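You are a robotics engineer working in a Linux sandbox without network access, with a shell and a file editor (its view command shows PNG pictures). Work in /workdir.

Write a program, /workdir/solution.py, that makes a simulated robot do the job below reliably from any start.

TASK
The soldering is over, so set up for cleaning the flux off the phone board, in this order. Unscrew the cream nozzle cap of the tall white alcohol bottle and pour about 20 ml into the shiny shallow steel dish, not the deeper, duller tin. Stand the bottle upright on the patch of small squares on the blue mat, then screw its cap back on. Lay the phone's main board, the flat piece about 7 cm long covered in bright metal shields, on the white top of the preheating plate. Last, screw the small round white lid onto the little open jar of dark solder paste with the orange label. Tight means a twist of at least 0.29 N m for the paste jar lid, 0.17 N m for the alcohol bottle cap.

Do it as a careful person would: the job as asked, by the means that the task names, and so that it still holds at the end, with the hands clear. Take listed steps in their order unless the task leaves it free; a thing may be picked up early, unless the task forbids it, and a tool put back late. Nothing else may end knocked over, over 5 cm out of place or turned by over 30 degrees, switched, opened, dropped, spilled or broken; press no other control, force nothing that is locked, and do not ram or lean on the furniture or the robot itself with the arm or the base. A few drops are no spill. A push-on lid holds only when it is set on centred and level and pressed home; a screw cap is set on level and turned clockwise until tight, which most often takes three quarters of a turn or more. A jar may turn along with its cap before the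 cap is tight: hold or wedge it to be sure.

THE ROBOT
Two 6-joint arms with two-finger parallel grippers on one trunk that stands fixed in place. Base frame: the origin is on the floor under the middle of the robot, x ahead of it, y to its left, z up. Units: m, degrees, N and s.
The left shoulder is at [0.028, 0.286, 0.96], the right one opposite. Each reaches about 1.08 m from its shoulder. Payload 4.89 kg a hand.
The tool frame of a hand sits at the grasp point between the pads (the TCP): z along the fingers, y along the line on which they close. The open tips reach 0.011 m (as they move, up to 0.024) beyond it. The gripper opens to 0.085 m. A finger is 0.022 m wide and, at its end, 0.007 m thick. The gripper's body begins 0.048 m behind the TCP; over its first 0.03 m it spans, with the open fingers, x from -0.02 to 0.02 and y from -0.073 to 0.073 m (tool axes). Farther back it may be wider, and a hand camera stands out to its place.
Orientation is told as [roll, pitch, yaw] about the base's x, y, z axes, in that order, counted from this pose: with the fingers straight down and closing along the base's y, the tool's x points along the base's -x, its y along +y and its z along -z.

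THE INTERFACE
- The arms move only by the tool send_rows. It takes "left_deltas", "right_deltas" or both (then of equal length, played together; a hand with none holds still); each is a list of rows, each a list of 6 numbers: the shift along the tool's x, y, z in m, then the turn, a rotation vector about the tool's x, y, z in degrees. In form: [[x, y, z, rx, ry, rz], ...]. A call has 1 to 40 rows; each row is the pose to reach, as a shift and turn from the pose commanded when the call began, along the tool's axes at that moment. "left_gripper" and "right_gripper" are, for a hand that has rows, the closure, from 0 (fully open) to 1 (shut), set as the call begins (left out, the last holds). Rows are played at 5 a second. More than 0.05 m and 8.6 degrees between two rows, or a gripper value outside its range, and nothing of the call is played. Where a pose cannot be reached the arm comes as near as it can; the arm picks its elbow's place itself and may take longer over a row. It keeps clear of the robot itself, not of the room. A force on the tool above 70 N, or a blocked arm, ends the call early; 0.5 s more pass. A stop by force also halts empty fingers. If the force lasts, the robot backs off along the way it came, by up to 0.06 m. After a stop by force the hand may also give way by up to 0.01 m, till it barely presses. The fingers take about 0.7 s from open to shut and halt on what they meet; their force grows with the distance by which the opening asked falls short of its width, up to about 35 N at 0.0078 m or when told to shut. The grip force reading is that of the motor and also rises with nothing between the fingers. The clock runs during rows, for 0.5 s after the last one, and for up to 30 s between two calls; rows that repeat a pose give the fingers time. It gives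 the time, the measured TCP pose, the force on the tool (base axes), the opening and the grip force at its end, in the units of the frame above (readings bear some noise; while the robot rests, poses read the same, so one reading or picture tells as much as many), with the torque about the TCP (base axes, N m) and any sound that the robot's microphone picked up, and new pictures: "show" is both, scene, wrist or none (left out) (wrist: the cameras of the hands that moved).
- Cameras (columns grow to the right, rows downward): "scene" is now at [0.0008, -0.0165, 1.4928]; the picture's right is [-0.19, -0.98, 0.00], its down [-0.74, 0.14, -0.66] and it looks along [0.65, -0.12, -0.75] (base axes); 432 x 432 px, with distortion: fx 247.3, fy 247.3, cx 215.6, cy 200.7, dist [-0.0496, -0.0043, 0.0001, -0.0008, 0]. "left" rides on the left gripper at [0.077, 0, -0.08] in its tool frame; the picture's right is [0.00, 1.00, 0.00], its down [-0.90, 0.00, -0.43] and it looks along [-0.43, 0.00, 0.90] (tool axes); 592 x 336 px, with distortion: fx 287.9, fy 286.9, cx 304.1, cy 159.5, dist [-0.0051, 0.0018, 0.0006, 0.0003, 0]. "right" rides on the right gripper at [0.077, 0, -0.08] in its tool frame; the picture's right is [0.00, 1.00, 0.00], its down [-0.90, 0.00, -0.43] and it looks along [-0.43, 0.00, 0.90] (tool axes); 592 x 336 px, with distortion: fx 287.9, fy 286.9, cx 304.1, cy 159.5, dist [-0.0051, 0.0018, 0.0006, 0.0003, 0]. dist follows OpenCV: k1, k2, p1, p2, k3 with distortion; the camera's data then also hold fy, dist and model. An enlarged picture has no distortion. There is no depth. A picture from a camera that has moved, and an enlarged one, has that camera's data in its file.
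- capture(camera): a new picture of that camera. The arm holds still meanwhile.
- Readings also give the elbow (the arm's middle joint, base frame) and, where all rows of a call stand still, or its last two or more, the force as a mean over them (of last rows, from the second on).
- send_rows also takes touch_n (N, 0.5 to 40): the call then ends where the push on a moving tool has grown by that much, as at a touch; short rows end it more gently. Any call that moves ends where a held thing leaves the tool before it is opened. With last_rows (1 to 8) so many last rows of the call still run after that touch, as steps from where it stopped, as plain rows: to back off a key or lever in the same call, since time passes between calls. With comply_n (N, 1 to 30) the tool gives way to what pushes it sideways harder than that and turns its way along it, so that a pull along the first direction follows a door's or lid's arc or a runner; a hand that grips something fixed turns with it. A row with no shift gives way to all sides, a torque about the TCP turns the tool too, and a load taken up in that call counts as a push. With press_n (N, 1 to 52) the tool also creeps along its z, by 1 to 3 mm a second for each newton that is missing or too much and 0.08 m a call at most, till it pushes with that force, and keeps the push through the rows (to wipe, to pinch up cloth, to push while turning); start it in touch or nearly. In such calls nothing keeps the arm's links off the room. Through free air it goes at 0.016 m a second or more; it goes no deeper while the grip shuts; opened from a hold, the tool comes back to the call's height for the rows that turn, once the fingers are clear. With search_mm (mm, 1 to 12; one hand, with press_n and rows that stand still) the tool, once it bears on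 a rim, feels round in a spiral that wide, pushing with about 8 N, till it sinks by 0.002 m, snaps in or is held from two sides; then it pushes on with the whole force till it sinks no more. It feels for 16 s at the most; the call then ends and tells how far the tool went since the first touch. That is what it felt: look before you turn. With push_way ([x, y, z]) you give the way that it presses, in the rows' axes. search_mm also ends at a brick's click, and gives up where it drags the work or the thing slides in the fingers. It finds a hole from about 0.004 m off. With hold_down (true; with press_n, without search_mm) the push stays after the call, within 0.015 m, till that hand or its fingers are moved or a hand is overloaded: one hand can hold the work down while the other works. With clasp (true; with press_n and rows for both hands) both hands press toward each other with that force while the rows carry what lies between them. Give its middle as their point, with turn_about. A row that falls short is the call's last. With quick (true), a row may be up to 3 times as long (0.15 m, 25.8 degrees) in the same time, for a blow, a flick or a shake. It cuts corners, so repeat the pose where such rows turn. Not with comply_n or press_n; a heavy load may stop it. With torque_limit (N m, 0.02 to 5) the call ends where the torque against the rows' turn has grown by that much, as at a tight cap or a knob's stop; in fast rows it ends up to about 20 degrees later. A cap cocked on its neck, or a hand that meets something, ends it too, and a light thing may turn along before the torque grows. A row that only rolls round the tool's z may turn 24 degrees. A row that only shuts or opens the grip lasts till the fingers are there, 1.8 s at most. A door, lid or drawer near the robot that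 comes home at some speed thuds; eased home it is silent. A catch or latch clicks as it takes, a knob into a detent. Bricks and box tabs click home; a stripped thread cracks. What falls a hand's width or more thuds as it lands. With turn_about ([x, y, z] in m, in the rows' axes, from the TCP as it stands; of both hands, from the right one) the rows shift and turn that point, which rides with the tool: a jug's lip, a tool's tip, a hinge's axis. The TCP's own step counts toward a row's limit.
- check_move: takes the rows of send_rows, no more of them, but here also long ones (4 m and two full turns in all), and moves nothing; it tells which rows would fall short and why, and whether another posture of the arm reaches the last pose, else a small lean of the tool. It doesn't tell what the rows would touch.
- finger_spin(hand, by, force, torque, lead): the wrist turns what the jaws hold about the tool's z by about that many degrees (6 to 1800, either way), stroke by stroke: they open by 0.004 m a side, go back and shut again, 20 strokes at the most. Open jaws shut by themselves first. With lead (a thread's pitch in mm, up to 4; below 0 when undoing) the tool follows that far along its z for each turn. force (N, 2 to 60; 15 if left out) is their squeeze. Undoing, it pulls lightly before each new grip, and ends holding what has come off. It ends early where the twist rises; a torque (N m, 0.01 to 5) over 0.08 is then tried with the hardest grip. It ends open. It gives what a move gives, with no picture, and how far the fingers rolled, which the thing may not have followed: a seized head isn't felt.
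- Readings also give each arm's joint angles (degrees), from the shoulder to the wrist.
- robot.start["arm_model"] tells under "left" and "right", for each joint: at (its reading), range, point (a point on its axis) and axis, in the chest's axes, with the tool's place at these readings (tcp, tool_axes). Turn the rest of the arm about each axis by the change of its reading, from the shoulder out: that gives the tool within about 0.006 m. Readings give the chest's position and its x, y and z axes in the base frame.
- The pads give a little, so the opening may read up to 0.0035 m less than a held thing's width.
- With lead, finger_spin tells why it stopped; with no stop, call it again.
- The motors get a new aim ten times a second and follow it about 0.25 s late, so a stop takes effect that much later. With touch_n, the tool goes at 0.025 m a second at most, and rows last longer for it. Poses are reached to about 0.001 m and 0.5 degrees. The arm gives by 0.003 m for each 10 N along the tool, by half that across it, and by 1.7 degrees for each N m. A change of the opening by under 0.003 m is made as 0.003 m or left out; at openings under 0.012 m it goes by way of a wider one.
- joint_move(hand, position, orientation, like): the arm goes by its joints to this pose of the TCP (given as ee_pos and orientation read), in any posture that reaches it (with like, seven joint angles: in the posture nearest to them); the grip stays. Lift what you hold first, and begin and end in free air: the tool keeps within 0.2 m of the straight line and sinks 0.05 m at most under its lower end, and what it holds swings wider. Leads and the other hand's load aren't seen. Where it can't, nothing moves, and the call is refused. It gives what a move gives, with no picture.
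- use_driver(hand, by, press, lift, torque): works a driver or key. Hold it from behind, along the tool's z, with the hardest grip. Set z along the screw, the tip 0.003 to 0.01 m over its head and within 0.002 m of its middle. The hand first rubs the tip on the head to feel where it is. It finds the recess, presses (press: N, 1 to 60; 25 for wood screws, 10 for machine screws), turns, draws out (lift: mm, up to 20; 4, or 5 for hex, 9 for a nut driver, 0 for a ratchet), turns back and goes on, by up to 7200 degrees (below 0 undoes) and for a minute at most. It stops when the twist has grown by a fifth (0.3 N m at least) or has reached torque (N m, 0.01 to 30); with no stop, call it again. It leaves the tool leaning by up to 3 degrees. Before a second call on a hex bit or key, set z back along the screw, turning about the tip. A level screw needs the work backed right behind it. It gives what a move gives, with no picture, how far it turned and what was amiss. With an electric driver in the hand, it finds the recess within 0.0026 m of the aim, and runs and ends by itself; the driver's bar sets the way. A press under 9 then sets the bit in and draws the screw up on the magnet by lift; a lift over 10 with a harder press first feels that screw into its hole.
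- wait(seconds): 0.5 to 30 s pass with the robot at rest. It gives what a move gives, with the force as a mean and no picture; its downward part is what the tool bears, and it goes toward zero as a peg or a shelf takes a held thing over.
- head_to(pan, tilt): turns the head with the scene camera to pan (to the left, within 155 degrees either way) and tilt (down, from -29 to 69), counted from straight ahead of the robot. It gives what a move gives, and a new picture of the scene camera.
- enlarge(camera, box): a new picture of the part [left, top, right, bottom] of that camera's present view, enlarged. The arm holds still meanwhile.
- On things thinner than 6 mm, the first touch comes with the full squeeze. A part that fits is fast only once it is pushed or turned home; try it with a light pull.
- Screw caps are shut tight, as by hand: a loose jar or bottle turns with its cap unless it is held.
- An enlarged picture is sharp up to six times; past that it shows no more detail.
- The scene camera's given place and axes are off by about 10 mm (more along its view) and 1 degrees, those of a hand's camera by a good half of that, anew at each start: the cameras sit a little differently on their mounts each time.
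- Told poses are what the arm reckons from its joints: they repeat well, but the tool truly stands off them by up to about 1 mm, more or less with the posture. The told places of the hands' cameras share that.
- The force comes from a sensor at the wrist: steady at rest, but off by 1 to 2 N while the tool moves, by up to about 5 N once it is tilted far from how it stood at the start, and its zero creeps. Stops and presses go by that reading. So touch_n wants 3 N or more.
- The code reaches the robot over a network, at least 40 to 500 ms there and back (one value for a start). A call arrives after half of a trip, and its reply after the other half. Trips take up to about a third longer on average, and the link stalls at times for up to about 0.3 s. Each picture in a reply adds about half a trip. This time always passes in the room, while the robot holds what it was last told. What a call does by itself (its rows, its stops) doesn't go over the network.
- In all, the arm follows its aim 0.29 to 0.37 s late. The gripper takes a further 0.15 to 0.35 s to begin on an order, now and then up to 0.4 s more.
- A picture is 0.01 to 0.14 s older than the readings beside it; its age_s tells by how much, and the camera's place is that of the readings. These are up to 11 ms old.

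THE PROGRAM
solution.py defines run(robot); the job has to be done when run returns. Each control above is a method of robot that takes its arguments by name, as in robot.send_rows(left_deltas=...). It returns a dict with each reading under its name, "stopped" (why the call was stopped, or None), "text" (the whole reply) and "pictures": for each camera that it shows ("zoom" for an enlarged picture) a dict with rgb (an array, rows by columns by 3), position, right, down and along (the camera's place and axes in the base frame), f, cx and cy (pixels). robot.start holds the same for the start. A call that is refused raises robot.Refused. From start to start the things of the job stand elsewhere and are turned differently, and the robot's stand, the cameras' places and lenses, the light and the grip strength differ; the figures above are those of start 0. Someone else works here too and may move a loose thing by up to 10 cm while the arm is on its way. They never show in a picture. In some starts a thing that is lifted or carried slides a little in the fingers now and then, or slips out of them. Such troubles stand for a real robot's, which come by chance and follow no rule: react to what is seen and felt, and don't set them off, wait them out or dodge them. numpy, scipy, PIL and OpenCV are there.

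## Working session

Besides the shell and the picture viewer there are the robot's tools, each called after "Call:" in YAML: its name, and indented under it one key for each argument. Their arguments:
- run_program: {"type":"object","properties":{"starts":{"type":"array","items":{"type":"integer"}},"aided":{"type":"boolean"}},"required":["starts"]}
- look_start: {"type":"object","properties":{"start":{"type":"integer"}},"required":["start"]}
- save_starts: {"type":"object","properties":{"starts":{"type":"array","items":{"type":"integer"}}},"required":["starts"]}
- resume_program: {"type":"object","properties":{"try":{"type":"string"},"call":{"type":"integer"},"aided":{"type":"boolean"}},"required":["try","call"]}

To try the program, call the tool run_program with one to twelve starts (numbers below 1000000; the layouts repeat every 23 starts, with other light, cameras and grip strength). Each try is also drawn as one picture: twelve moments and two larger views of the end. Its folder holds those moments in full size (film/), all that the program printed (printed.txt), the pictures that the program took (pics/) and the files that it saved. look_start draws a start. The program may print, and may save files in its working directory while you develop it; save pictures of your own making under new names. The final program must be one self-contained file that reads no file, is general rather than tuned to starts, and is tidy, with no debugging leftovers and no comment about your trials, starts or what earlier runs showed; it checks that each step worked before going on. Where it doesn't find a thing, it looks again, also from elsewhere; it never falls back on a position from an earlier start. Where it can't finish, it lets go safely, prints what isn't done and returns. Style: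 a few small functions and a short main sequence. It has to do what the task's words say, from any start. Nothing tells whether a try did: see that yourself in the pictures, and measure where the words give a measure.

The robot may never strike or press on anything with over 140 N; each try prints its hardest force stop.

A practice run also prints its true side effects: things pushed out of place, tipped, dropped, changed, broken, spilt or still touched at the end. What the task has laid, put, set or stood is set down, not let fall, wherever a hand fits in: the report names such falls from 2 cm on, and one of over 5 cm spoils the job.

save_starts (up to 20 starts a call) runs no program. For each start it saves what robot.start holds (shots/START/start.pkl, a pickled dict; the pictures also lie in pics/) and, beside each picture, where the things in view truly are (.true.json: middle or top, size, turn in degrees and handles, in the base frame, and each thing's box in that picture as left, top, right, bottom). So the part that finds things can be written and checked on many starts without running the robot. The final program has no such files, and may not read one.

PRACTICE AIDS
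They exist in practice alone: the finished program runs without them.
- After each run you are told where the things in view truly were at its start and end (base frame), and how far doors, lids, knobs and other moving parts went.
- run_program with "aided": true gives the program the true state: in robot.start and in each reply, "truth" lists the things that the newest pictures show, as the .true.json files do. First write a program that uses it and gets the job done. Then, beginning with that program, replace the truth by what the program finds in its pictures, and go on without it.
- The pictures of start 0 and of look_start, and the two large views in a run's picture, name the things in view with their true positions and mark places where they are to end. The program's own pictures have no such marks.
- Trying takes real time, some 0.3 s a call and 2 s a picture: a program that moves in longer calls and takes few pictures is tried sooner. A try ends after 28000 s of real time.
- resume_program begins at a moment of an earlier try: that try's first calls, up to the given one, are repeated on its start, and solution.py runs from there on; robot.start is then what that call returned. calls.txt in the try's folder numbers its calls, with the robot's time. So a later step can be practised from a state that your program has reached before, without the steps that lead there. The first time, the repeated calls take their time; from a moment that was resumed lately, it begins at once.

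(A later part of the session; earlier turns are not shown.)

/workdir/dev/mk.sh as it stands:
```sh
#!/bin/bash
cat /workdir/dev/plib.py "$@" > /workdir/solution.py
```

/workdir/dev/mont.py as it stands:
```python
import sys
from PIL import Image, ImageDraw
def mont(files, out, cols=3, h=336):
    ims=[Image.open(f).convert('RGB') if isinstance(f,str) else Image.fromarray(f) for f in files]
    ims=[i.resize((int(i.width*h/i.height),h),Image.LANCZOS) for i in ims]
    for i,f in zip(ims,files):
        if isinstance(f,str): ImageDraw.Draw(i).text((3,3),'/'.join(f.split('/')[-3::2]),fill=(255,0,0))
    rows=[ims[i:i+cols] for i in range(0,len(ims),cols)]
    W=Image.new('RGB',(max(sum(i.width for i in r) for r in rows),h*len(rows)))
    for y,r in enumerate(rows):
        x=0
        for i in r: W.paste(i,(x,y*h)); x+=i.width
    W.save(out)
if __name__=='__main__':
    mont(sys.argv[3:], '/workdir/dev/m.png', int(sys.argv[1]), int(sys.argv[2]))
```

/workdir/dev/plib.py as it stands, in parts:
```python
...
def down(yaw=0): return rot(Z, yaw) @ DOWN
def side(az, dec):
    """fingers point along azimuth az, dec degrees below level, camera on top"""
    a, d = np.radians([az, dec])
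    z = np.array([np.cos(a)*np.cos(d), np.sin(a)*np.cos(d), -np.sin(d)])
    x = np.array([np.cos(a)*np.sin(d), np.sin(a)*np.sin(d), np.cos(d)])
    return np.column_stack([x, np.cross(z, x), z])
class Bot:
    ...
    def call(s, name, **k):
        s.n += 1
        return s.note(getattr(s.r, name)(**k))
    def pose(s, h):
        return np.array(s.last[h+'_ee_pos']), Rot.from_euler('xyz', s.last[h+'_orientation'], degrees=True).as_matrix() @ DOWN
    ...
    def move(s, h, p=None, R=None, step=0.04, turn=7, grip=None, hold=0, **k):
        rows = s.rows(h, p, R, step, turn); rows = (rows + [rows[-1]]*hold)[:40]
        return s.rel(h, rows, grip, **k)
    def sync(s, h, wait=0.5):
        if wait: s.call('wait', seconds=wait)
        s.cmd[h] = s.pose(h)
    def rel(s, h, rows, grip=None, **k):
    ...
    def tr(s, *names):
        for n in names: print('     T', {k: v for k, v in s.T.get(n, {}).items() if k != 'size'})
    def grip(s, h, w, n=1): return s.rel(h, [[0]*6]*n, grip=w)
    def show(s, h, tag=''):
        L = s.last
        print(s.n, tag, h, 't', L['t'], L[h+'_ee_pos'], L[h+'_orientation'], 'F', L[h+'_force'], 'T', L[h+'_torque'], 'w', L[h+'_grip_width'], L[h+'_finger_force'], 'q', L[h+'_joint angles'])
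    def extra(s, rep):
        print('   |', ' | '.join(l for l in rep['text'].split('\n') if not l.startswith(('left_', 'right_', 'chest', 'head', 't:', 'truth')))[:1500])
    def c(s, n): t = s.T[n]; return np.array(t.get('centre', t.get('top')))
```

```bash
cd /workdir/runs/; cd $(ls -d 0* | tail -1); pwd; grep -v '^     T\|^   | $' printed.txt; python3 /workdir/dev/mont.py 4 270 $(ls pics/*right.png | tail -n 16)
```

```text
/workdir/runs/006_start0
6  left t 86.8 [0.6247, 0.0597, 0.8202] [0.3, 64.9, 90.5] F [0.5, -0.9, 1.9] T [0.47, 0.04, -0.05] w 0.0244 34.2 q [0.7, 43.1, 0.0, 110.3, 155.4, 25.1, 92.3]
up t 99.5 R [-0.85, 0.91, 1.01] L [0.55, -0.8, 1.82] None
up t 110.3 R [-0.82, 0.86, 1.0] L [0.53, -0.75, 1.75] None
up t 121.0 R [-0.82, 0.76, 1.05] L [0.51, -0.73, 1.75] None
up t 131.7 R [-0.82, 0.82, 1.04] L [0.57, -0.72, 1.73] None
up t 142.4 R [-0.82, 0.9, 0.98] L [0.53, -0.71, 1.74] None
up t 153.2 R [-0.94, 0.86, 1.01] L [0.53, -0.69, 1.75] None
up t 163.9 R [-0.93, 0.89, 0.99] L [0.55, -0.69, 1.75] None
up t 174.7 R [-0.82, 0.85, 1.04] L [0.56, -0.68, 1.74] None
up t 185.4 R [-0.79, 0.85, 1.07] L [0.53, -0.67, 1.79] None
up t 196.1 R [-0.83, 0.85, 1.07] L [0.5, -0.7, 1.88] None
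up30 t 226.8 R [-0.75, 0.96, 1.02] L [0.51, -0.69, 1.94] None
up30 t 257.6 R [-0.83, 0.86, 0.85] L [0.51, -0.69, 1.88] None
up30 t 288.3 R [-0.83, 0.89, 0.88] L [0.49, -0.68, 1.93] None
up30 t 319.0 R [-0.87, 1.1, 0.94] L [0.52, -0.74, 1.91] None
up30 t 349.8 R [-0.95, 1.12, 1.04] L [0.52, -0.78, 1.89] None
up30 t 380.5 R [-0.83, 1.24, 0.82] L [0.48, -0.86, 1.84] None
26  right t 385.8 [0.6255, -0.1649, 0.8541] [-0.1, 29.9, -89.7] F [0.0, -0.2, 0.3] T [-0.11, 0.0, -0.03] w 0.0384 34.5 q [0.0, 26.4, 0.0, 108.4, 134.5, 60.1, 89.6]
45 t 406.6 R [0.17, -0.02, 0.19] L [0.45, -0.73, 1.81] None
45 t 427.3 R [0.22, -0.03, 0.11] L [0.49, -0.68, 1.79] None
45 t 448.1 R [0.35, -0.05, 0.1] L [0.55, -0.67, 1.86] None
   | right joints allow a turn about the tool's z of: [80.0, -260.0]
50 t 453.1 R [-0.1, 0.21, -0.09] L [0.54, -0.65, 1.93] None
   | right joints allow a turn about the tool's z of: [80.0, -260.0]
53 t 458.1 R [0.06, 0.47, 0.36] L [0.54, -0.71, 2.01] None
   | right joints allow a turn about the tool's z of: [80.0, -270.0]
56 t 463.2 R [0.86, 0.11, -0.12] L [0.56, -0.73, 2.06] None
   | right joints allow a turn about the tool's z of: [80.0, -270.0]
59 t 468.2 R [0.0, 0.22, -0.1] L [0.54, -0.75, 2.06] None
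   | right joints allow a turn about the tool's z of: [70.0, -270.0]
62 t 474.0 R [-0.03, -0.16, -0.34] L [0.56, -0.77, 2.11] None
   | right joints allow a turn about the tool's z of: [70.0, -270.0]
65 t 479.8 R [0.09, -0.02, -0.49] L [0.6, -0.78, 2.12] None
   | right joints allow a turn about the tool's z of: [70.0, -270.0]
68 t 485.5 R [0.48, 0.09, 0.01] L [0.59, -0.79, 2.08] None
   | right joints allow a turn about the tool's z of: [70.0, -270.0]
71 t 491.2 R [0.67, -0.17, -0.05] L [0.58, -0.75, 2.16] None
   | right joints allow a turn about the tool's z of: [70.0, -270.0]
74 t 497.0 R [0.74, -0.06, -0.46] L [0.59, -0.76, 2.17] None
   | right joints allow a turn about the tool's z of: [70.0, -270.0]
77 t 502.7 R [0.37, 0.31, -0.86] L [0.49, -0.77, 2.14] None
   | right joints allow a turn about the tool's z of: [70.0, -270.0]
80 t 508.5 R [0.78, 0.31, -0.68] L [0.52, -0.79, 2.11] None
   | right joints allow a turn about the tool's z of: [70.0, -280.0]
83 t 514.2 R [0.18, 0.03, -0.65] L [0.55, -0.81, 2.1] None
   | right joints allow a turn about the tool's z of: [70.0, -280.0]
86 t 520.0 R [0.42, -0.11, -1.23] L [0.58, -0.8, 2.09] None
   | right joints allow a turn about the tool's z of: [60.0, -280.0]
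89 t 525.7 R [0.61, 0.26, -1.45] L [0.63, -0.77, 2.09] None
   | right joints allow a turn about the tool's z of: [60.0, -280.0]
92 t 531.5 R [0.3, 0.08, -1.41] L [0.64, -0.78, 2.11] None
   | right joints allow a turn about the tool's z of: [60.0, -280.0]
95 t 537.2 R [0.59, -0.2, -2.29] L [0.7, -0.78, 2.14] None
88  right t 540.9 [0.6255, -0.165, 0.8541] [0.1, 30.1, -89.8] F [0.5, 0.1, 0.8] T [-0.16, 0.04, -0.01] w 0.0384 34.8 q [0.0, 26.3, 0.0, 108.7, 134.9, 59.9, 89.8]
45 t 561.7 R [0.08, 0.15, 0.68] L [0.61, -0.77, 2.1] None
45 t 582.5 R [0.03, 0.21, 0.65] L [0.64, -0.77, 2.13] None
45 t 603.2 R [0.14, 0.21, 0.69] L [0.65, -0.77, 2.11] None
```

View /workdir/dev/m.png

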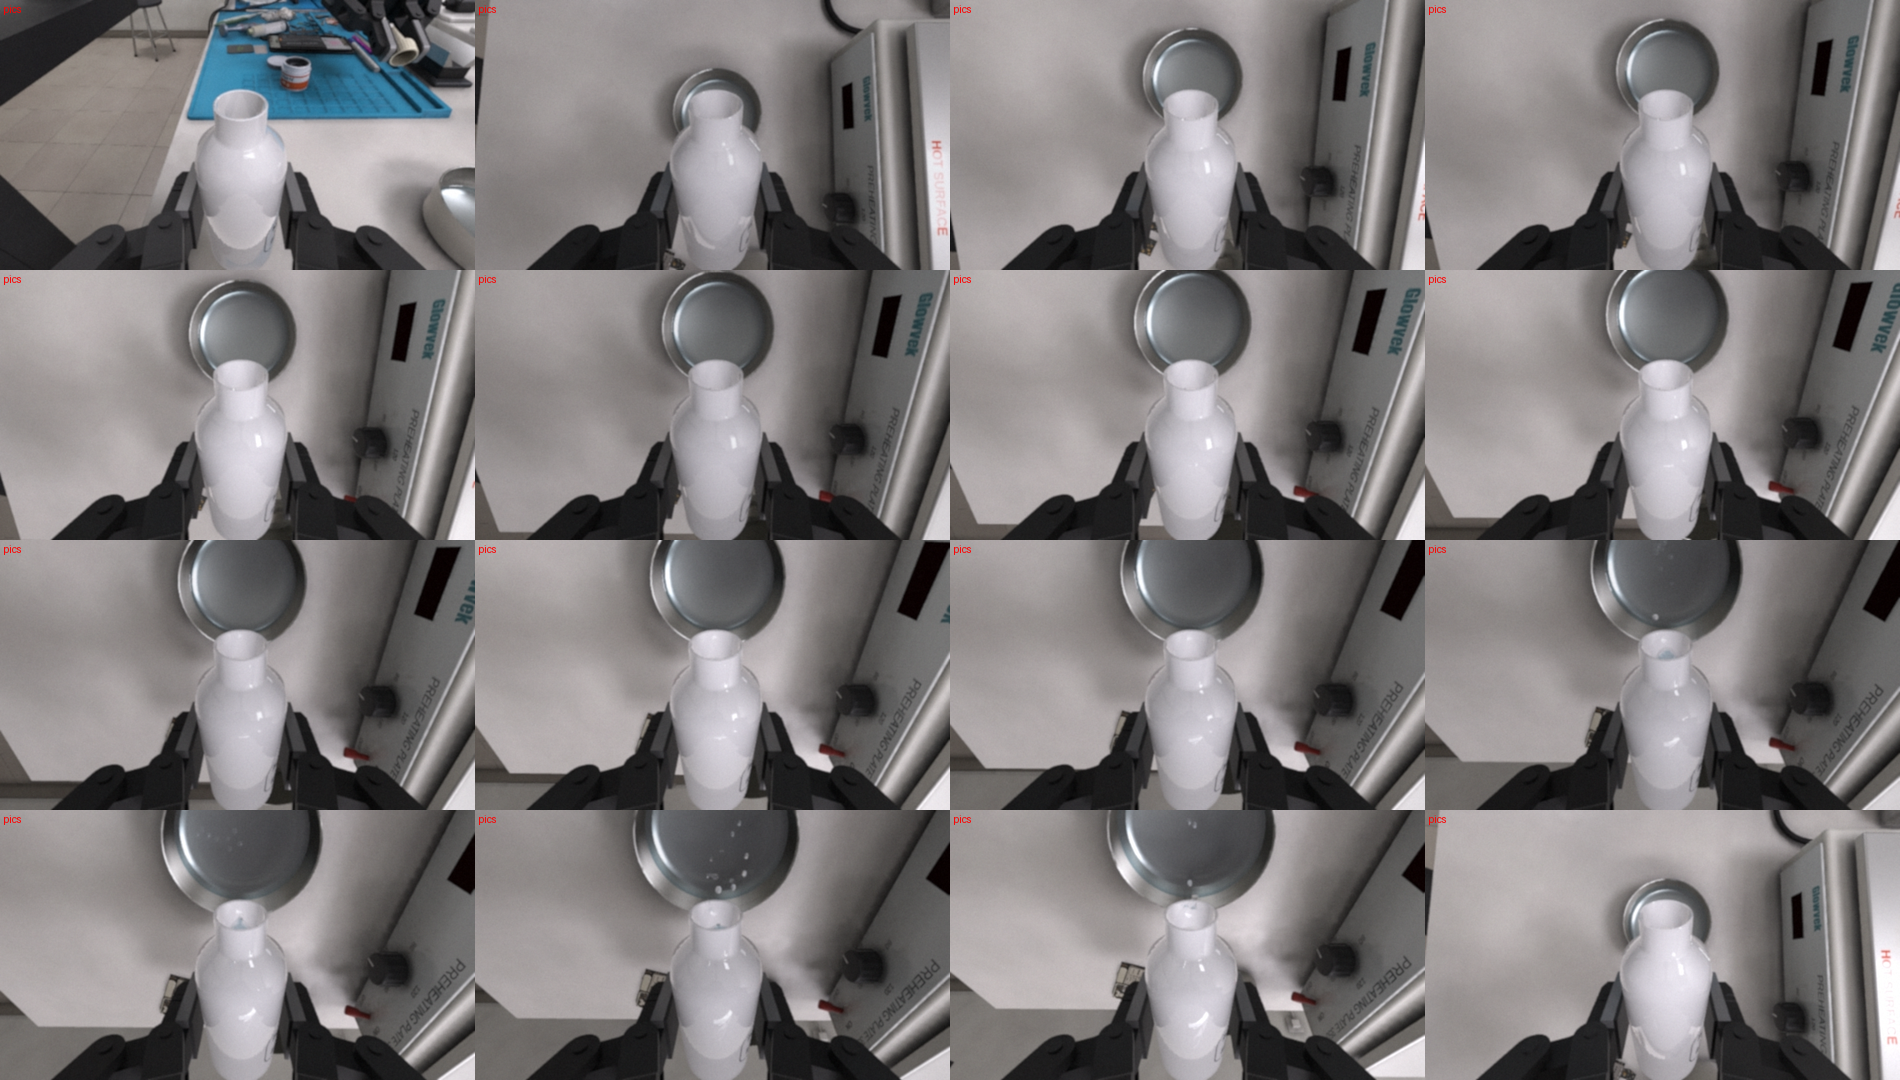

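```bash
cd /workdir/runs/006_start0; python3 /workdir/dev/mont.py 3 335 $(ls pics/*zoom.png | tail -n 9)
```

```text
(no output)
```

View /workdir/dev/m.png

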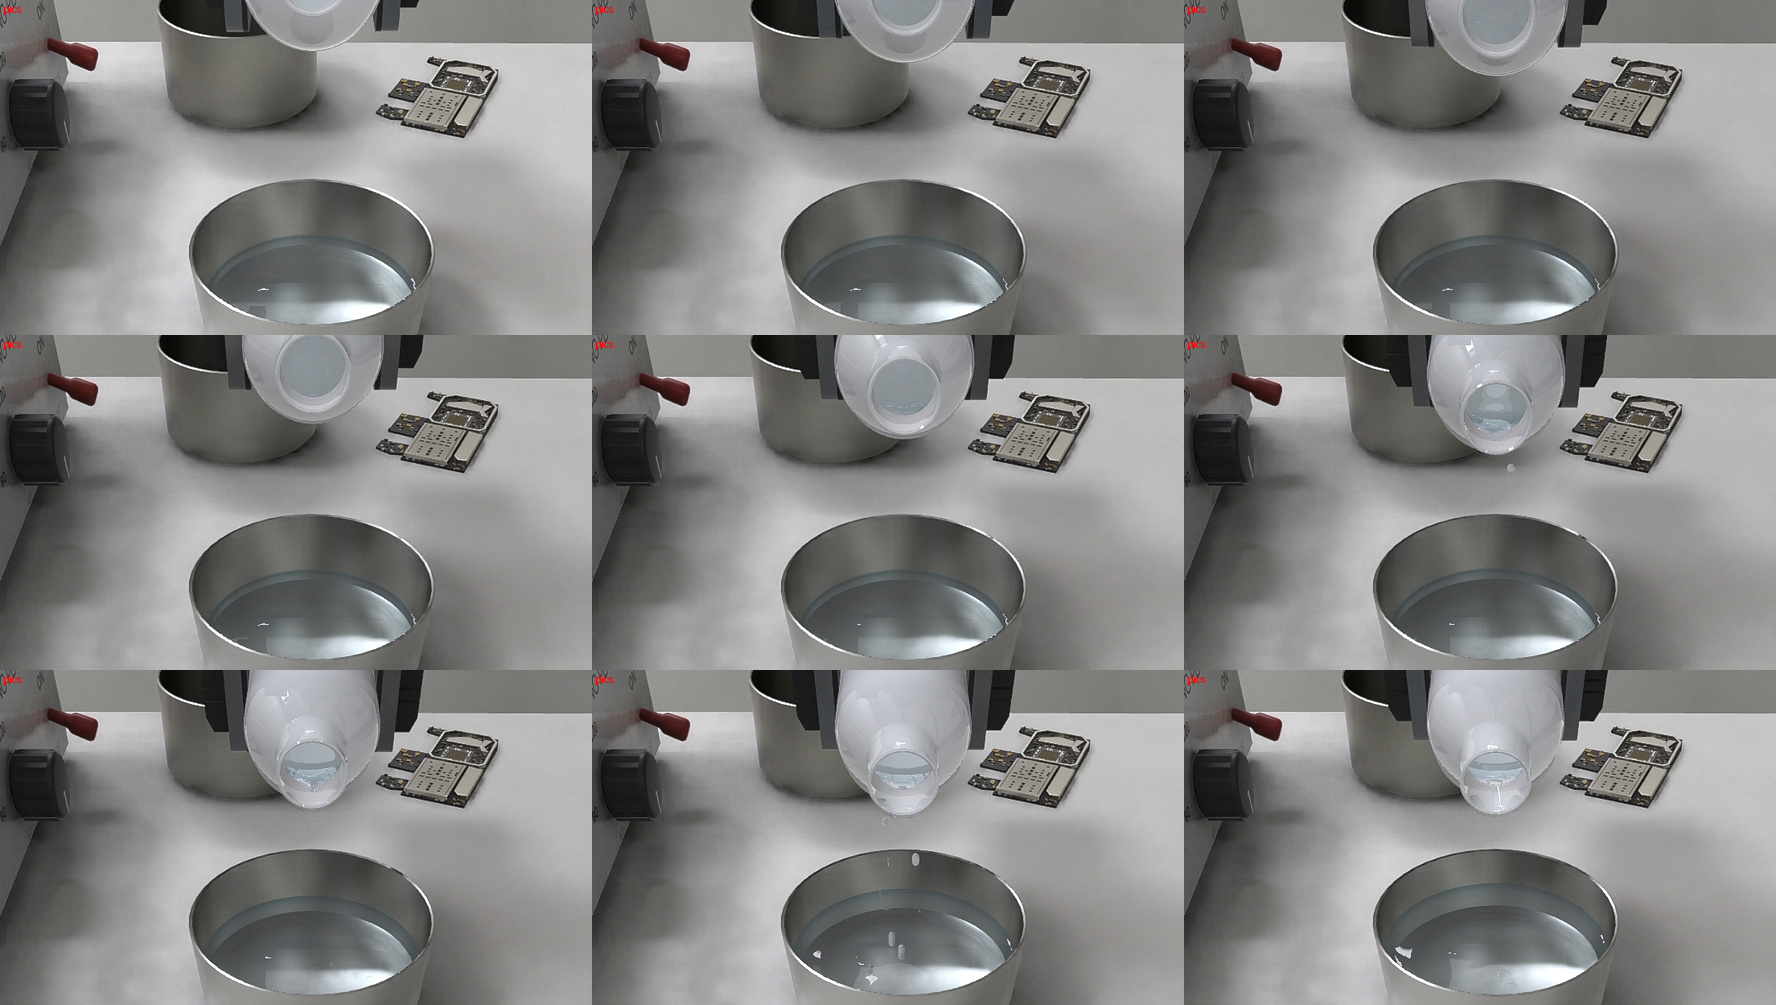

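```bash
cd /workdir/dev; cat > vis.py <<'E'
import numpy as np, cv2, json, glob
from PIL import Image
from mont import mont
np.set_printoptions(precision=4, suppress=True, linewidth=200)
def load(f):
    p=json.load(open(f[:-4]+'.json')); p['rgb']=np.array(Image.open(f).convert('RGB'))
    for k in ('position','right','down','along','dist'):
        if k in p: p[k]=np.array(p[k],float)
    return p
def proj(p,P):
    Q=(np.asarray(P,float)-p['position'])@np.array([p['right'],p['down'],p['along']]).T
    x,y=Q[...,0]/Q[...,2],Q[...,1]/Q[...,2]
    if 'dist' in p:
        k1,k2,p1,p2,k3=p['dist']; r=x*x+y*y; s=1+r*(k1+r*(k2+r*k3))
        x,y=x*s+2*p1*x*y+p2*(r+2*x*x), y*s+p1*(r+2*y*y)+2*p2*x*y
    return np.stack([p['f']*x+p['cx'],p.get('fy',p['f'])*y+p['cy']],-1)
def ray(p,u,v): return p['along']+(u-p['cx'])/p['f']*p['right']+(v-p['cy'])/p.get('fy',p['f'])*p['down']
def onz(p,u,v,z): d=ray(p,u,v); return p['position']+d*(z-p['position'][2])/d[2]
def circ(c,r,z,n=90): a=np.linspace(0,2*np.pi,n); return np.stack([c[0]+r*np.cos(a),c[1]+r*np.sin(a),z+0*a],-1)
def draw(p,curves,k=3,box=None):
    im=cv2.resize(p['rgb'],None,fx=k,fy=k,interpolation=cv2.INTER_CUBIC)
    for C in curves:
        for u,v in proj(p,C): cv2.circle(im,(int((u+.5)*k),int((v+.5)*k)),1,(255,0,0),-1)
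    if box: im=im[box[1]*k:box[3]*k,box[0]*k:box[2]*k]
    return im
def samp(p,P):
    uv=proj(p,P).astype(np.float32); return cv2.remap(p['rgb'].astype(np.float32),uv[...,0],uv[...,1],cv2.INTER_LINEAR)
E
cat > p4.py <<'E'
def zoom(b, cam, P, half):
    p, R = b.pose(cam); c = p+R@[0.077,0,-0.08]; A = np.array([[0,1,0],[-.9017,0,-.4324],[-.4324,0,.9017]])@R.T
    q = A@(np.array(P)-c); u = 304+288*q[0]/q[2]; v = 160+287*q[1]/q[2]; h = 288*half/q[2]
    return b.call('enlarge', camera=cam, box=[int(u-h), max(0,int(v-h)), int(u+h), int(v+h)])
def run(robot):
    b = Bot(robot)
    B = b.c('alcohol bottle'); D = b.c('steel dipping dish'); J = b.c('solder paste jar'); P = b.c('phone main board')
    b.move('left', [0.6, 0.15, 0.98], down(-90))
    b.move('left', [D[0], D[1]+0.09, 0.82], side(-90, 15)); zoom(b, 'left', D, 0.036)
    b.move('left', [D[0], D[1]+0.05, 0.82], side(-90, 35)); zoom(b, 'left', D, 0.04)
    b.move('left', [D[0], D[1]+0.0, 0.84], side(-90, 64)); zoom(b, 'left', D, 0.042)
    b.move('left', [B[0], B[1]+0.12, 0.87], side(-90, 15))
    b.move('left', [B[0], B[1]+0.08, 0.82], side(-90, 10)); zoom(b, 'left', B+[0,0,0.015], 0.065); zoom(b, 'left', B+[0,0,0.06], 0.025)
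    b.move('left', [B[0], B[1]+0.2, 0.87], side(-90, 15))
    b.move('left', [J[0], J[1]+0.1, 0.80], side(-90, 15)); zoom(b, 'left', J, 0.025)
    b.move('left', [J[0], J[1]+0.16, 0.80], side(-90, 15)); zoom(b, 'left', b.c('paste jar lid'), 0.02)
    b.move('left', [J[0], J[1], 0.84], down(-90)); zoom(b, 'left', J, 0.03)
    b.move('right', [P[0], P[1], 0.9], down(0)); 
    b.move('right', [P[0], P[1], 0.84], side(0, 64)); zoom(b, 'right', P, 0.04)
E
./mk.sh p4.py
```

```text
(no output)
```

Call:
run_program:
  starts: [0]
  aided: true

```text
start 0: the program ran to its end; ended at 40 s after 21 calls; force stops 0; side effects: none; picture: runs/007_start0/film.png
truly, at the start (base frame, m): alcohol bottle middle [0.468, -0.113, 0.803], turned 81.0 degrees; steel dipping dish middle [0.625, -0.109, 0.764], turned -157.0 degrees; mat screw grid top [0.549, 0.074, 0.753], turned -90.0 degrees; phone main board middle [0.57, -0.258, 0.751], turned -22.0 degrees; preheating plate top top [0.805, -0.16, 0.829], turned -90.0 degrees; solder paste jar middle [0.532, 0.082, 0.768], turned -82.0 degrees; scrap shield middle [0.655, -0.274, 0.755], turned 0.0 degrees; scrap tin middle [0.655, -0.26, 0.768], turned -90.0 degrees; phone battery middle [0.567, 0.22, 0.76], turned -91.0 degrees; opened phone middle [0.579, 0.218, 0.757], turned -91.0 degrees; paste jar lid middle [0.52, 0.14, 0.757], turned -90.0 degrees; marker pen middle [0.653, 0.172, 0.757], turned -1.0 degrees; scrap shield middle [0.643, -0.253, 0.755], turned -120.0 degrees; marker pen cap middle [0.653, 0.222, 0.757], turned -1.0 degrees; scrap shield middle [0.667, -0.253, 0.755], turned 120.0 degrees; purple screwdriver middle [0.671, 0.203, 0.757], turned 2.0 degrees
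truly, at the end (base frame, m): alcohol bottle middle [0.468, -0.113, 0.803], turned 81.0 degrees; steel dipping dish middle [0.625, -0.109, 0.764], turned -157.0 degrees; mat screw grid top [0.549, 0.074, 0.753], turned -90.0 degrees; phone main board middle [0.57, -0.258, 0.751], turned -22.0 degrees; preheating plate top top [0.805, -0.16, 0.829], turned -90.0 degrees; solder paste jar middle [0.532, 0.082, 0.768], turned -82.0 degrees; paste jar lid middle [0.52, 0.14, 0.757], turned -90.0 degrees; scrap shield middle [0.643, -0.253, 0.755], turned -120.0 degrees; scrap tin middle [0.655, -0.26, 0.768], turned -90.0 degrees; scrap shield middle [0.655, -0.274, 0.755], turned 0.0 degrees; scrap shield middle [0.667, -0.253, 0.755], turned 120.0 degrees; plastic pry pick middle [0.495, 0.2, 0.753], turned -90.0 degrees; stencil case middle [0.462, 0.2, 0.754], turned -90.0 degrees; preheating plate switch middle [0.717, -0.24, 0.775], turned to -0.0 degrees (shut 0.0, open 44.0); phone battery middle [0.567, 0.22, 0.76], turned -91.0 degrees; opened phone middle [0.579, 0.218, 0.757], turned -91.0 degrees
truly, parts that move: tweezers arm turns from 0 (shut) to 3 (open) degrees: -0 at the start, -0 to -0 on the way, -0 at the end; plate temperature dial turns from 0 (shut) to 270 (open) degrees: 0 at the start, 0 to 0 on the way, 0 at the end; preheating plate switch turns from 0 (shut) to 44 (open) degrees: -0 at the start, -0 to -0 on the way, -0 at the end
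   stopped 9 stopped in row 2 (left hand): the arm was blocked (forearm on something outside); the commanded pose is now the measured one
```

```bash
cd /workdir/runs/; cd $(ls -d 0* | tail -1); pwd; ls pics/*zoom.png; python3 /workdir/dev/mont.py 3 370 $(ls pics/*zoom.png | tail -n 16)
```

```text
/workdir/runs/007_start0
pics/004_zoom.png
pics/006_zoom.png
pics/008_zoom.png
pics/012_zoom.png
pics/013_zoom.png
pics/017_zoom.png
pics/019_zoom.png
pics/022_zoom.png
pics/026_zoom.png
```

View /workdir/dev/m.png

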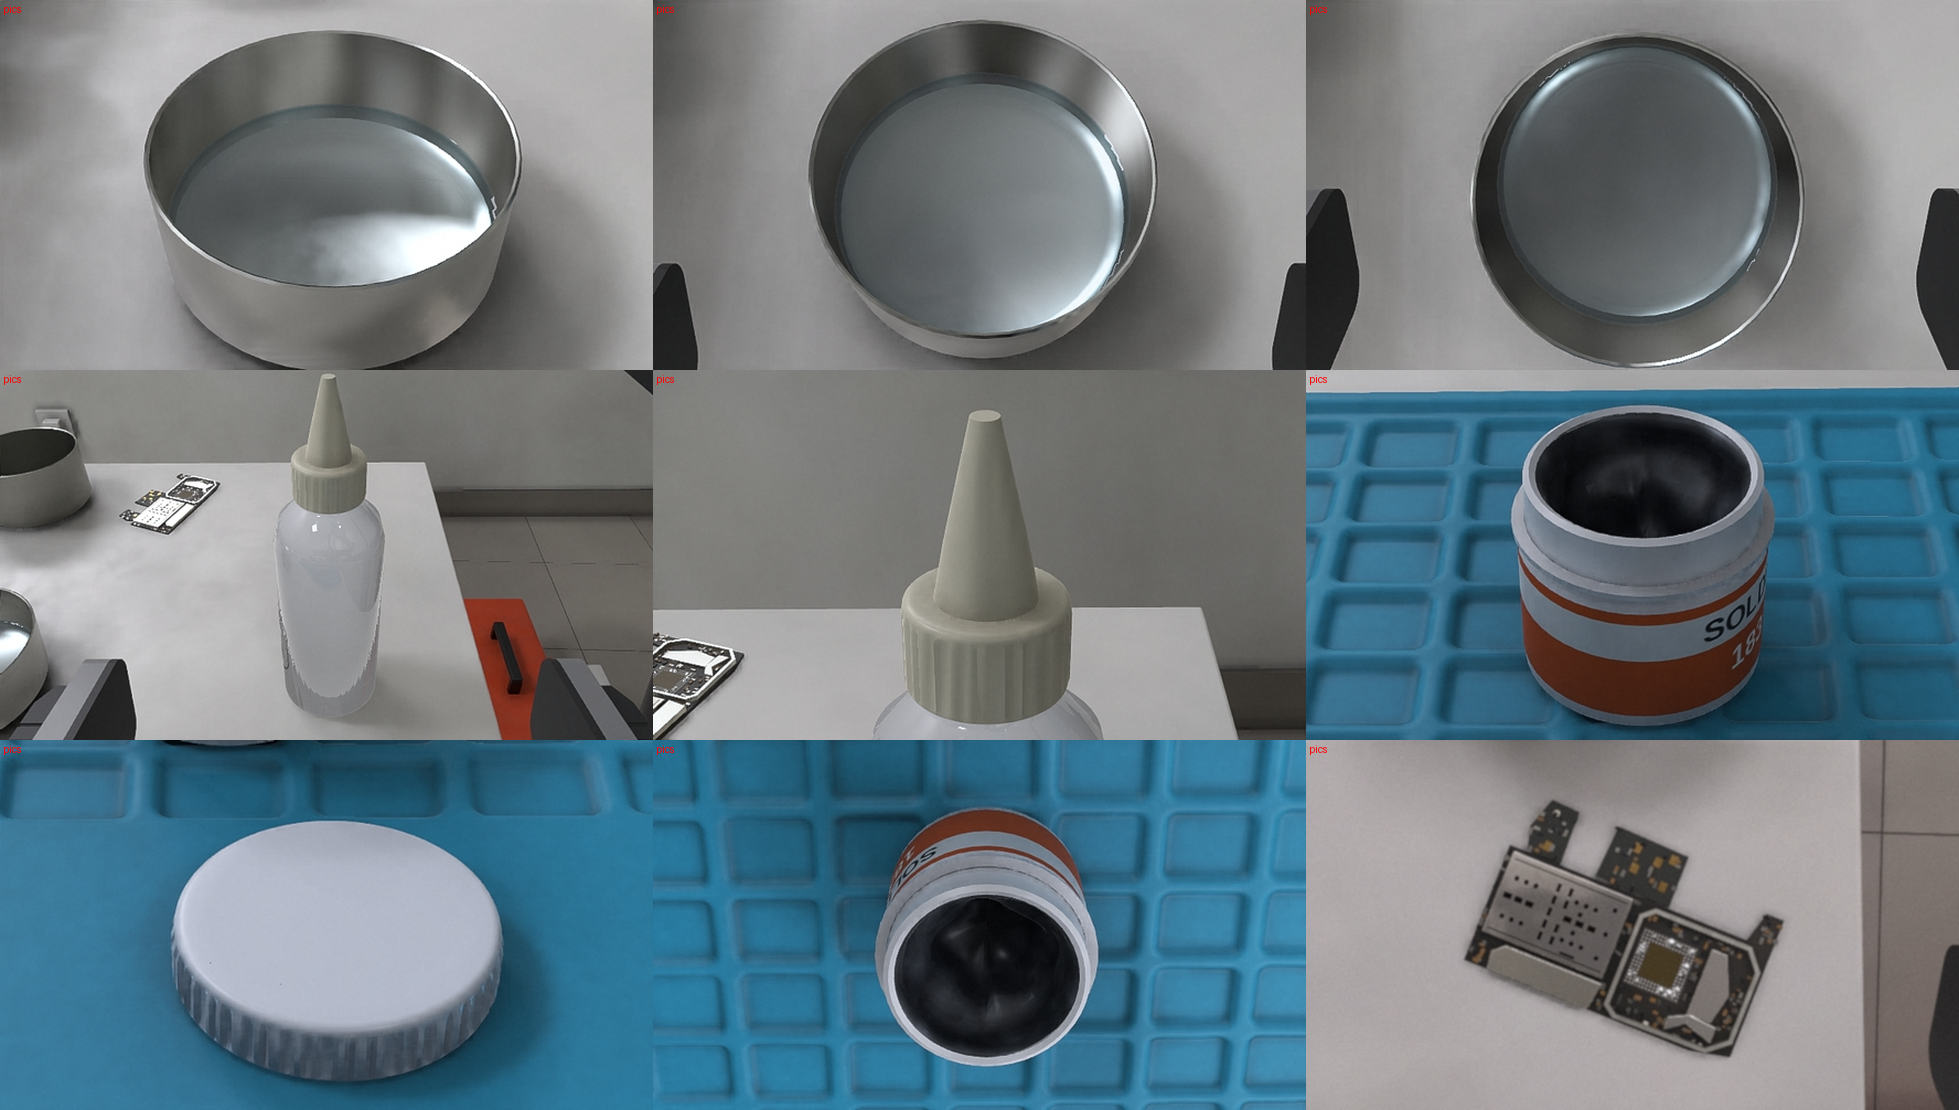

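```bash
cd /workdir/dev; cat > d1.py <<'E'
from vis import *
from scipy.optimize import least_squares
P=[load(f'../runs/007_start0/pics/{n:03d}_zoom.png') for n in (4,6,8)]
c=np.array([0.625,-0.109])
ims=[draw(p,[circ(c,0.0355,0.778),circ(c,0.032,0.755)],k=2,box=(100,0,500,335)) for p in P]
for p in P:
    f=p['rgb'].astype(float)+3; t=np.log(f[...,2]/f[...,0])
    ims.append(cv2.cvtColor(np.clip(128+t[:,100:500]*500,0,255).astype(np.uint8),cv2.COLOR_GRAY2RGB))
mont(ims,'m.png',3,500)
E
python3 d1.py
```

```text
(no output)
```

View /workdir/dev/m.png

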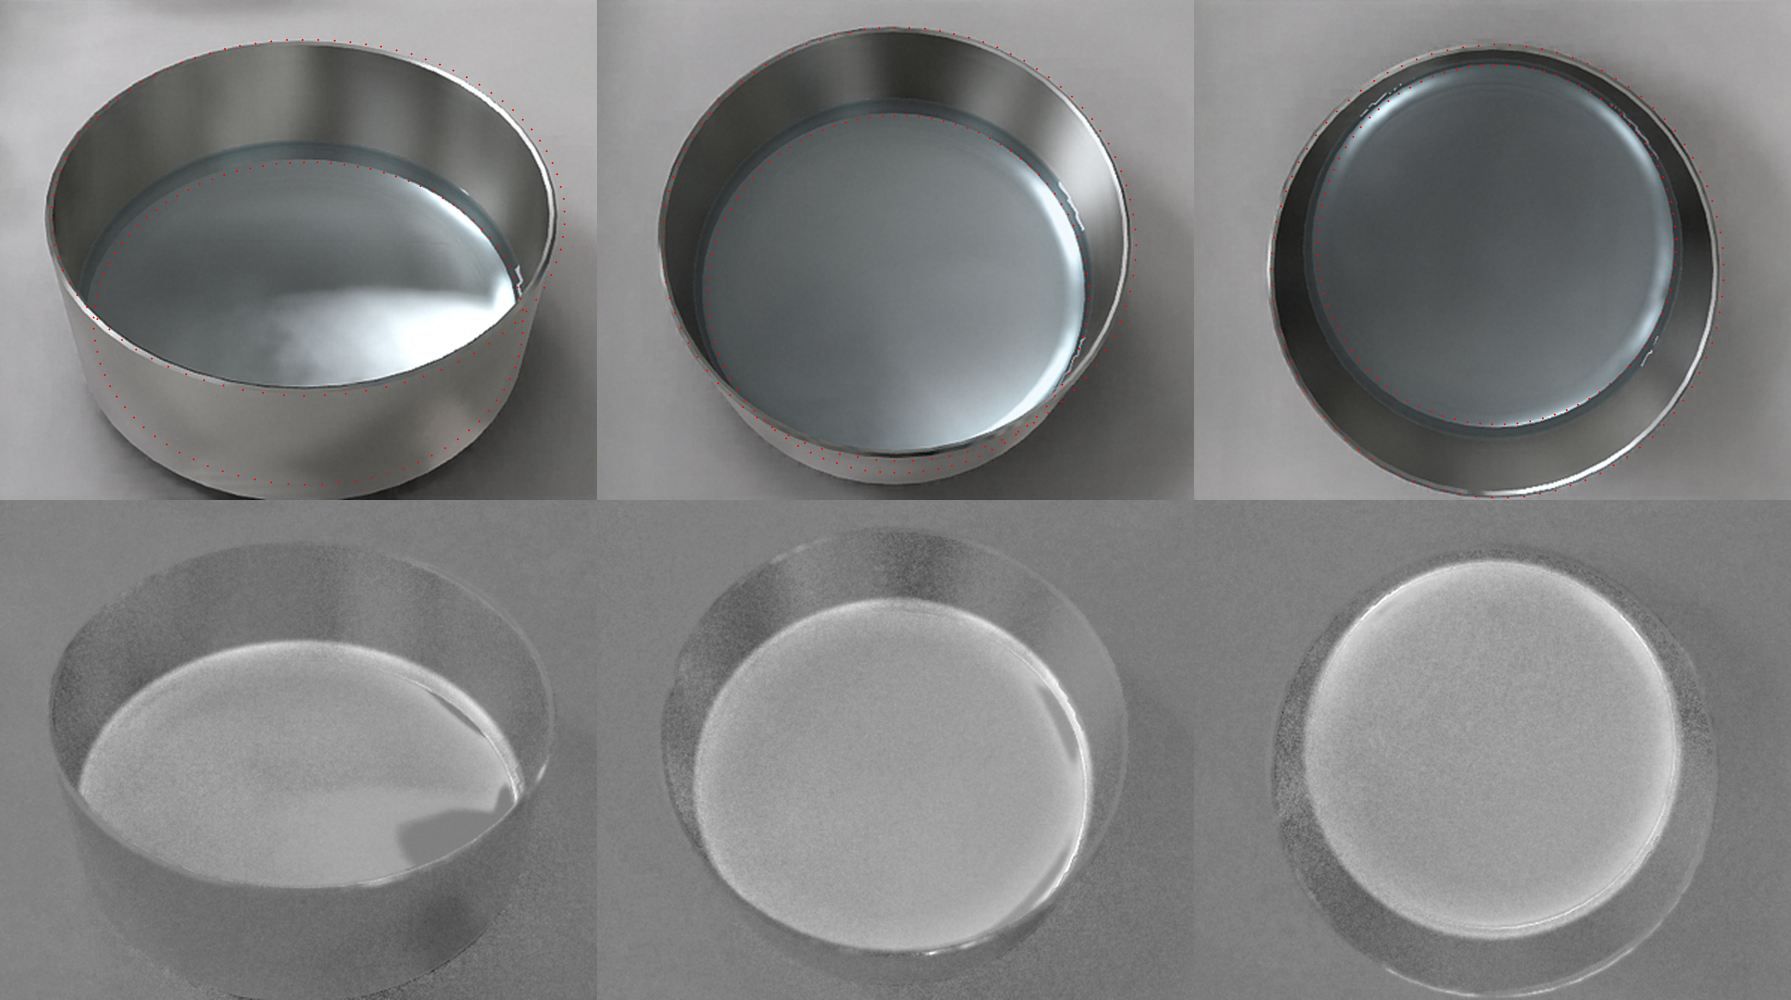

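```bash
cd /workdir/dev; cat > d2.py <<'E'
from vis import *
from scipy.optimize import least_squares
from scipy.ndimage import gaussian_filter1d as g1
P=[load(f'../runs/007_start0/pics/{n:03d}_zoom.png') for n in (4,6,8)]
c=np.array([0.6258,-0.109])
def edgepts(p,c,r0,z,kind,angs,w=0.003):
    rs=r0+np.linspace(-w,w,61); a=np.radians(angs)
    G=np.stack([c[0]+rs*np.cos(a)[:,None],c[1]+rs*np.sin(a)[:,None],z+0*rs*a[:,None]],-1)
    s=samp(p,G)+3
    if kind=='tint': t=-g1(g1(np.log(s[...,2]/s[...,0]),1,axis=0),2,axis=1,order=1)
    elif kind=='floor': t=-g1(np.log(s.mean(-1)),1.5,axis=1,order=1)
    else: t=g1(np.log(s.mean(-1)),1.5,axis=1,order=1)
    return proj(p,G[np.arange(len(a)),t.argmax(1)])
A=[np.arange(-175,-5,2.),np.arange(-200,20,2.),np.arange(0,360,2.)]
for kind,r0,z0,w in (('tint',0.0325,0.7585,0.003),('floor',0.032,0.755,0.002),('rim',0.0345,0.778,0.002)):
    pts=[edgepts(p,c,r0,z0,kind,a,w) for p,a in zip(P,A)]
    def res(x): return np.concatenate([[np.linalg.norm(onz(p,u,v,x[3])[:2]-x[:2])-x[2] for u,v in q] for p,q in zip(P,pts)])*1000
    s=least_squares(res,[*c,r0,z0],loss='soft_l1',f_scale=0.2,x_scale=1e-3); print(kind,s.x,np.median(abs(s.fun)))
for f in sorted(glob.glob('../runs/006_start0/pics/*zoom.png'))[-9:]:
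    p=load(f); zs=np.linspace(0.753,0.776,116); a=np.radians(np.arange(-130,-50,1.)); rs=0.0325+(zs-0.7585)*0.085
    G=np.stack([c[0]+rs*np.cos(a)[:,None],c[1]+rs*np.sin(a)[:,None],zs+0*a[:,None]],-1)
    s=samp(p,G).mean(0); t=-g1(np.log(s[:,2]/s[:,0]),2,order=1); print(f[-12:],zs[t.argmax()].round(4),t.max().round(3))
E
python3 d2.py
```

```text
tint [ 0.6259 -0.1088  0.0328  0.7594] 0.14608155876388168
floor [ 0.6258 -0.1089  0.0322  0.7556] 0.09486881842606099
rim [ 0.6261 -0.109   0.0347  0.7782] 0.31281788629165114
107_zoom.png 0.7576 0.02
111_zoom.png 0.7576 0.021
116_zoom.png 0.7576 0.02
120_zoom.png 0.7576 0.021
124_zoom.png 0.7576 0.021
128_zoom.png 0.7582 0.021
133_zoom.png 0.7608 0.022
137_zoom.png 0.7634 0.022
141_zoom.png 0.7654 0.022
```

```bash
cd /workdir/dev; cat >> plib.py <<'E'
def zoom(b, cam, P, half):
    p, R = b.pose(cam); c = p+R@[0.077,0,-0.08]; A = np.array([[0,1,0],[-.9017,0,-.4324],[-.4324,0,.9017]])@R.T
    q = A@(np.array(P)-c); u = 304+288*q[0]/q[2]; v = 160+287*q[1]/q[2]; h = 288*half/q[2]
    return b.call('enlarge', camera=cam, box=[max(0,int(u-h)), max(0,int(v-h)), min(592,int(u+h)), min(336,int(v+h))])
E
cat > p5.py <<'E'
def run(robot):
    b = Bot(robot)
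    J = b.c('solder paste jar'); L = b.c('paste jar lid')
    b.move('left', [0.55, 0.15, 1.0], down(0), grip=0.03)
    b.move('right', [0.6, -0.25, 1.0], down(-90))
    b.move('right', [0.55, -0.2, 0.97], side(95, 5))
    b.move('right', [0.55, -0.2, 0.98], side(100, -5))
    zoom(b, 'right', [0.55,0.15,1.05], 0.09)
    b.move('left', [0.55, 0.15, 1.0], down(-90)); zoom(b, 'right', [0.55,0.15,1.05], 0.09)
    b.grip('left', 0.055); zoom(b, 'right', [0.55,0.15,1.05], 0.09)
    b.move('right', [0.55, -0.2, 0.97], side(95, 15))
    b.move('left', [0.47, 0.0, 0.9], down(-90))
    for w in (0.085, 0.07, 0.05, 0.036, 0.025):
        b.move('left', [0.46, 0.12, 0.79], down(-90), grip=w, hold=3)
        r = b.move('left', [0.46, 0.12, 0.76], step=0.001, touch_n=4); b.show('left', w); b.sync('left'); b.show('left', w)
    b.move('left', [L[0], L[1], 0.81], grip=0.05, hold=3)
    b.move('right', [0.55, -0.03, 0.97], side(97, 15))
    b.move('right', [0.565, -0.03, 0.93], side(97, 15))
    b.move('left', [L[0], L[1], 0.7775], step=0.01)
    b.grip('left', 0); b.show('left')
    b.move('left', [L[0], L[1], 0.82], step=0.01, show='wrist'); b.show('left'); b.tr('paste jar lid')
    b.move('left', [J[0], J[1], 0.82], step=0.01, show='wrist'); b.show('left'); b.tr('paste jar lid')
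    r = b.move('left', [J[0], J[1], 0.795], step=0.001, touch_n=4, show='wrist'); b.show('left'); b.tr('paste jar lid'); b.extra(r)
    zoom(b, 'right', J+[0,0,0.015], 0.03)
    for k in range(3):
        r = b.rel('left', [[0,0,0,0,0,0]]*3+[[0,0,0,0,0,a] for a in range(5,31,5)], press_n=8, torque_limit=0.4, show='wrist'); b.show('left'); b.tr('paste jar lid', 'solder paste jar'); b.extra(r)
E
./mk.sh p5.py
```

```text
(no output)
```

Call:
run_program:
  starts: [0]
  aided: true

```text
start 0: the program ran to its end; ended at 86 s after 38 calls; force stops 0; side effects: paste jar/cap is still touched; picture: runs/008_start0/film.png
truly, at the start (base frame, m): alcohol bottle middle [0.468, -0.113, 0.803], turned 81.0 degrees; steel dipping dish middle [0.625, -0.109, 0.764], turned -157.0 degrees; mat screw grid top [0.549, 0.074, 0.753], turned -90.0 degrees; phone main board middle [0.57, -0.258, 0.751], turned -22.0 degrees; preheating plate top top [0.805, -0.16, 0.829], turned -90.0 degrees; solder paste jar middle [0.532, 0.082, 0.768], turned -82.0 degrees; scrap shield middle [0.655, -0.274, 0.755], turned 0.0 degrees; scrap tin middle [0.655, -0.26, 0.768], turned -90.0 degrees; phone battery middle [0.567, 0.22, 0.76], turned -91.0 degrees; opened phone middle [0.579, 0.218, 0.757], turned -91.0 degrees; paste jar lid middle [0.52, 0.14, 0.757], turned -90.0 degrees; marker pen middle [0.653, 0.172, 0.757], turned -1.0 degrees; scrap shield middle [0.643, -0.253, 0.755], turned -120.0 degrees; marker pen cap middle [0.653, 0.222, 0.757], turned -1.0 degrees; scrap shield middle [0.667, -0.253, 0.755], turned 120.0 degrees; purple screwdriver middle [0.671, 0.203, 0.757], turned 2.0 degrees
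truly, at the end (base frame, m): alcohol bottle middle [0.468, -0.113, 0.803], turned 81.0 degrees; steel dipping dish middle [0.625, -0.109, 0.764], turned -157.0 degrees; mat screw grid top [0.549, 0.074, 0.753], turned -90.0 degrees; phone main board middle [0.57, -0.258, 0.751], turned -22.0 degrees; solder paste jar middle [0.533, 0.081, 0.768], turned -87.0 degrees; paste jar lid middle [0.533, 0.081, 0.784], turned 180.0 degrees; plastic pry pick middle [0.495, 0.2, 0.753], turned -90.0 degrees; alcohol bottle cap middle [0.468, -0.113, 0.865], turned 81.0 degrees; stencil case middle [0.462, 0.2, 0.754], turned -90.0 degrees; phone battery middle [0.567, 0.22, 0.76], turned -91.0 degrees; opened phone middle [0.579, 0.218, 0.757], turned -91.0 degrees; marker pen middle [0.653, 0.172, 0.757], turned -1.0 degrees; earpiece speaker middle [0.504, 0.248, 0.754], turned -89.0 degrees; flux syringe cap middle [0.479, 0.26, 0.762], turned 118.0 degrees; marker pen cap middle [0.653, 0.222, 0.757], turned -1.0 degrees; purple screwdriver middle [0.671, 0.203, 0.757], turned 2.0 degrees
truly, parts that move: preheating plate switch turns from 0 (shut) to 44 (open) degrees: -0 at the start, -0 to -0 on the way, -0 at the end; plate temperature dial turns from 0 (shut) to 270 (open) degrees: 0 at the start, 0 to 0 on the way, 0 at the end; tweezers arm turns from 0 (shut) to 3 (open) degrees: -0 at the start, -0 to -0 on the way, -0 at the end
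'paste jar lid', 'centre': [0.52, 0.14, 0.799], 'yaw': -90.0, 'tilt': 0, 'foot_top_z': [0.796, 0.803]}
33  left t 72.9 [0.5321, 0.0816, 0.8202] [0.0, 0.0, -89.9] F [0.1, 0.4, 0.1] T [-0.08, 0.02, 0.0] w 0.0352 34.5 q [22.3, 26.4, 0.0, 108.8, 135.2, 90.0, -67.7]
     T {'name': 'paste jar lid', 'centre': [0.532, 0.082, 0.799], 'yaw': -90.0, 'tilt': 0, 'foot_top_z': [0.795, 0.803]}
   stopped 34 stopped in row 16 (left hand): the force on the tool changed by as much as was asked; the commanded pose now lies on the row's line, as far along as the tool got
34  left t 77.1 [0.532, 0.0816, 0.806] [0.0, 0.0, -89.9] F [-0.5, -0.7, 0.7] T [0.08, -0.09, -0.01] w 0.0352 34.0 q [22.3, 27.9, 0.0, 109.3, 137.2, 90.0, -67.7]
     T {'name': 'paste jar lid', 'centre': [0.532, 0.082, 0.785], 'yaw': -90.0, 'tilt': 0, 'foot_top_z': [0.781, 0.789]}
   | left joints allow a turn about the tool's z of: [100.0, -240.0] | stopped in row 16 (left hand): the force on the tool changed by as much as was asked; the commanded pose now lies on the row's line, as far along as the tool got
36  left t 80.2 [0.5323, 0.0814, 0.8056] [-0.1, 0.1, -119.9] F [-1.7, 0.5, 7.0] T [0.06, 0.06, 0.03] w 0.0352 34.0 q [22.3, 28.0, 0.0, 109.2, 137.1, 90.1, -97.6]
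     T {'name': 'paste jar lid', 'centre': [0.532, 0.082, 0.784], 'yaw': -120.0, 'tilt': 0, 'foot_top_z': [0.781, 0.788]}
     T {'name': 'solder paste jar', 'centre': [0.532, 0.082, 0.768], 'yaw': -84.0, 'tilt': 0, 'foot_top_z': [0.753, 0.784]}
   | left joints allow a turn about the tool's z of: [70.0, -270.0]
37  left t 83.0 [0.5327, 0.0815, 0.8052] [-0.1, 0.1, -150.0] F [-2.5, 0.4, 10.4] T [0.12, 0.05, 0.03] w 0.0352 35.1 q [22.4, 28.1, 0.0, 109.2, 137.3, 90.2, -127.6]
     T {'name': 'paste jar lid', 'centre': [0.533, 0.081, 0.784], 'yaw': -150.0, 'tilt': 0, 'foot_top_z': [0.78, 0.788]}
     T {'name': 'solder paste jar', 'centre': [0.533, 0.082, 0.768], 'yaw': -85.0, 'tilt': 0, 'foot_top_z': [0.753, 0.784]}
   | left joints allow a turn about the tool's z of: [40.0, -300.0]
38  left t 85.9 [0.5325, 0.0815, 0.8049] [0.0, 0.3, -179.9] F [0.7, 0.2, 6.3] T [0.02, 0.1, 0.03] w 0.0352 34.6 q [22.4, 28.0, 0.0, 109.5, 137.7, 90.2, -157.6]
     T {'name': 'paste jar lid', 'centre': [0.533, 0.081, 0.784], 'yaw': -180.0, 'tilt': 0, 'foot_top_z': [0.78, 0.788]}
     T {'name': 'solder paste jar', 'centre': [0.533, 0.081, 0.768], 'yaw': -87.0, 'tilt': 0, 'foot_top_z': [0.753, 0.784]}
   | left joints allow a turn about the tool's z of: [10.0, -330.0]
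```

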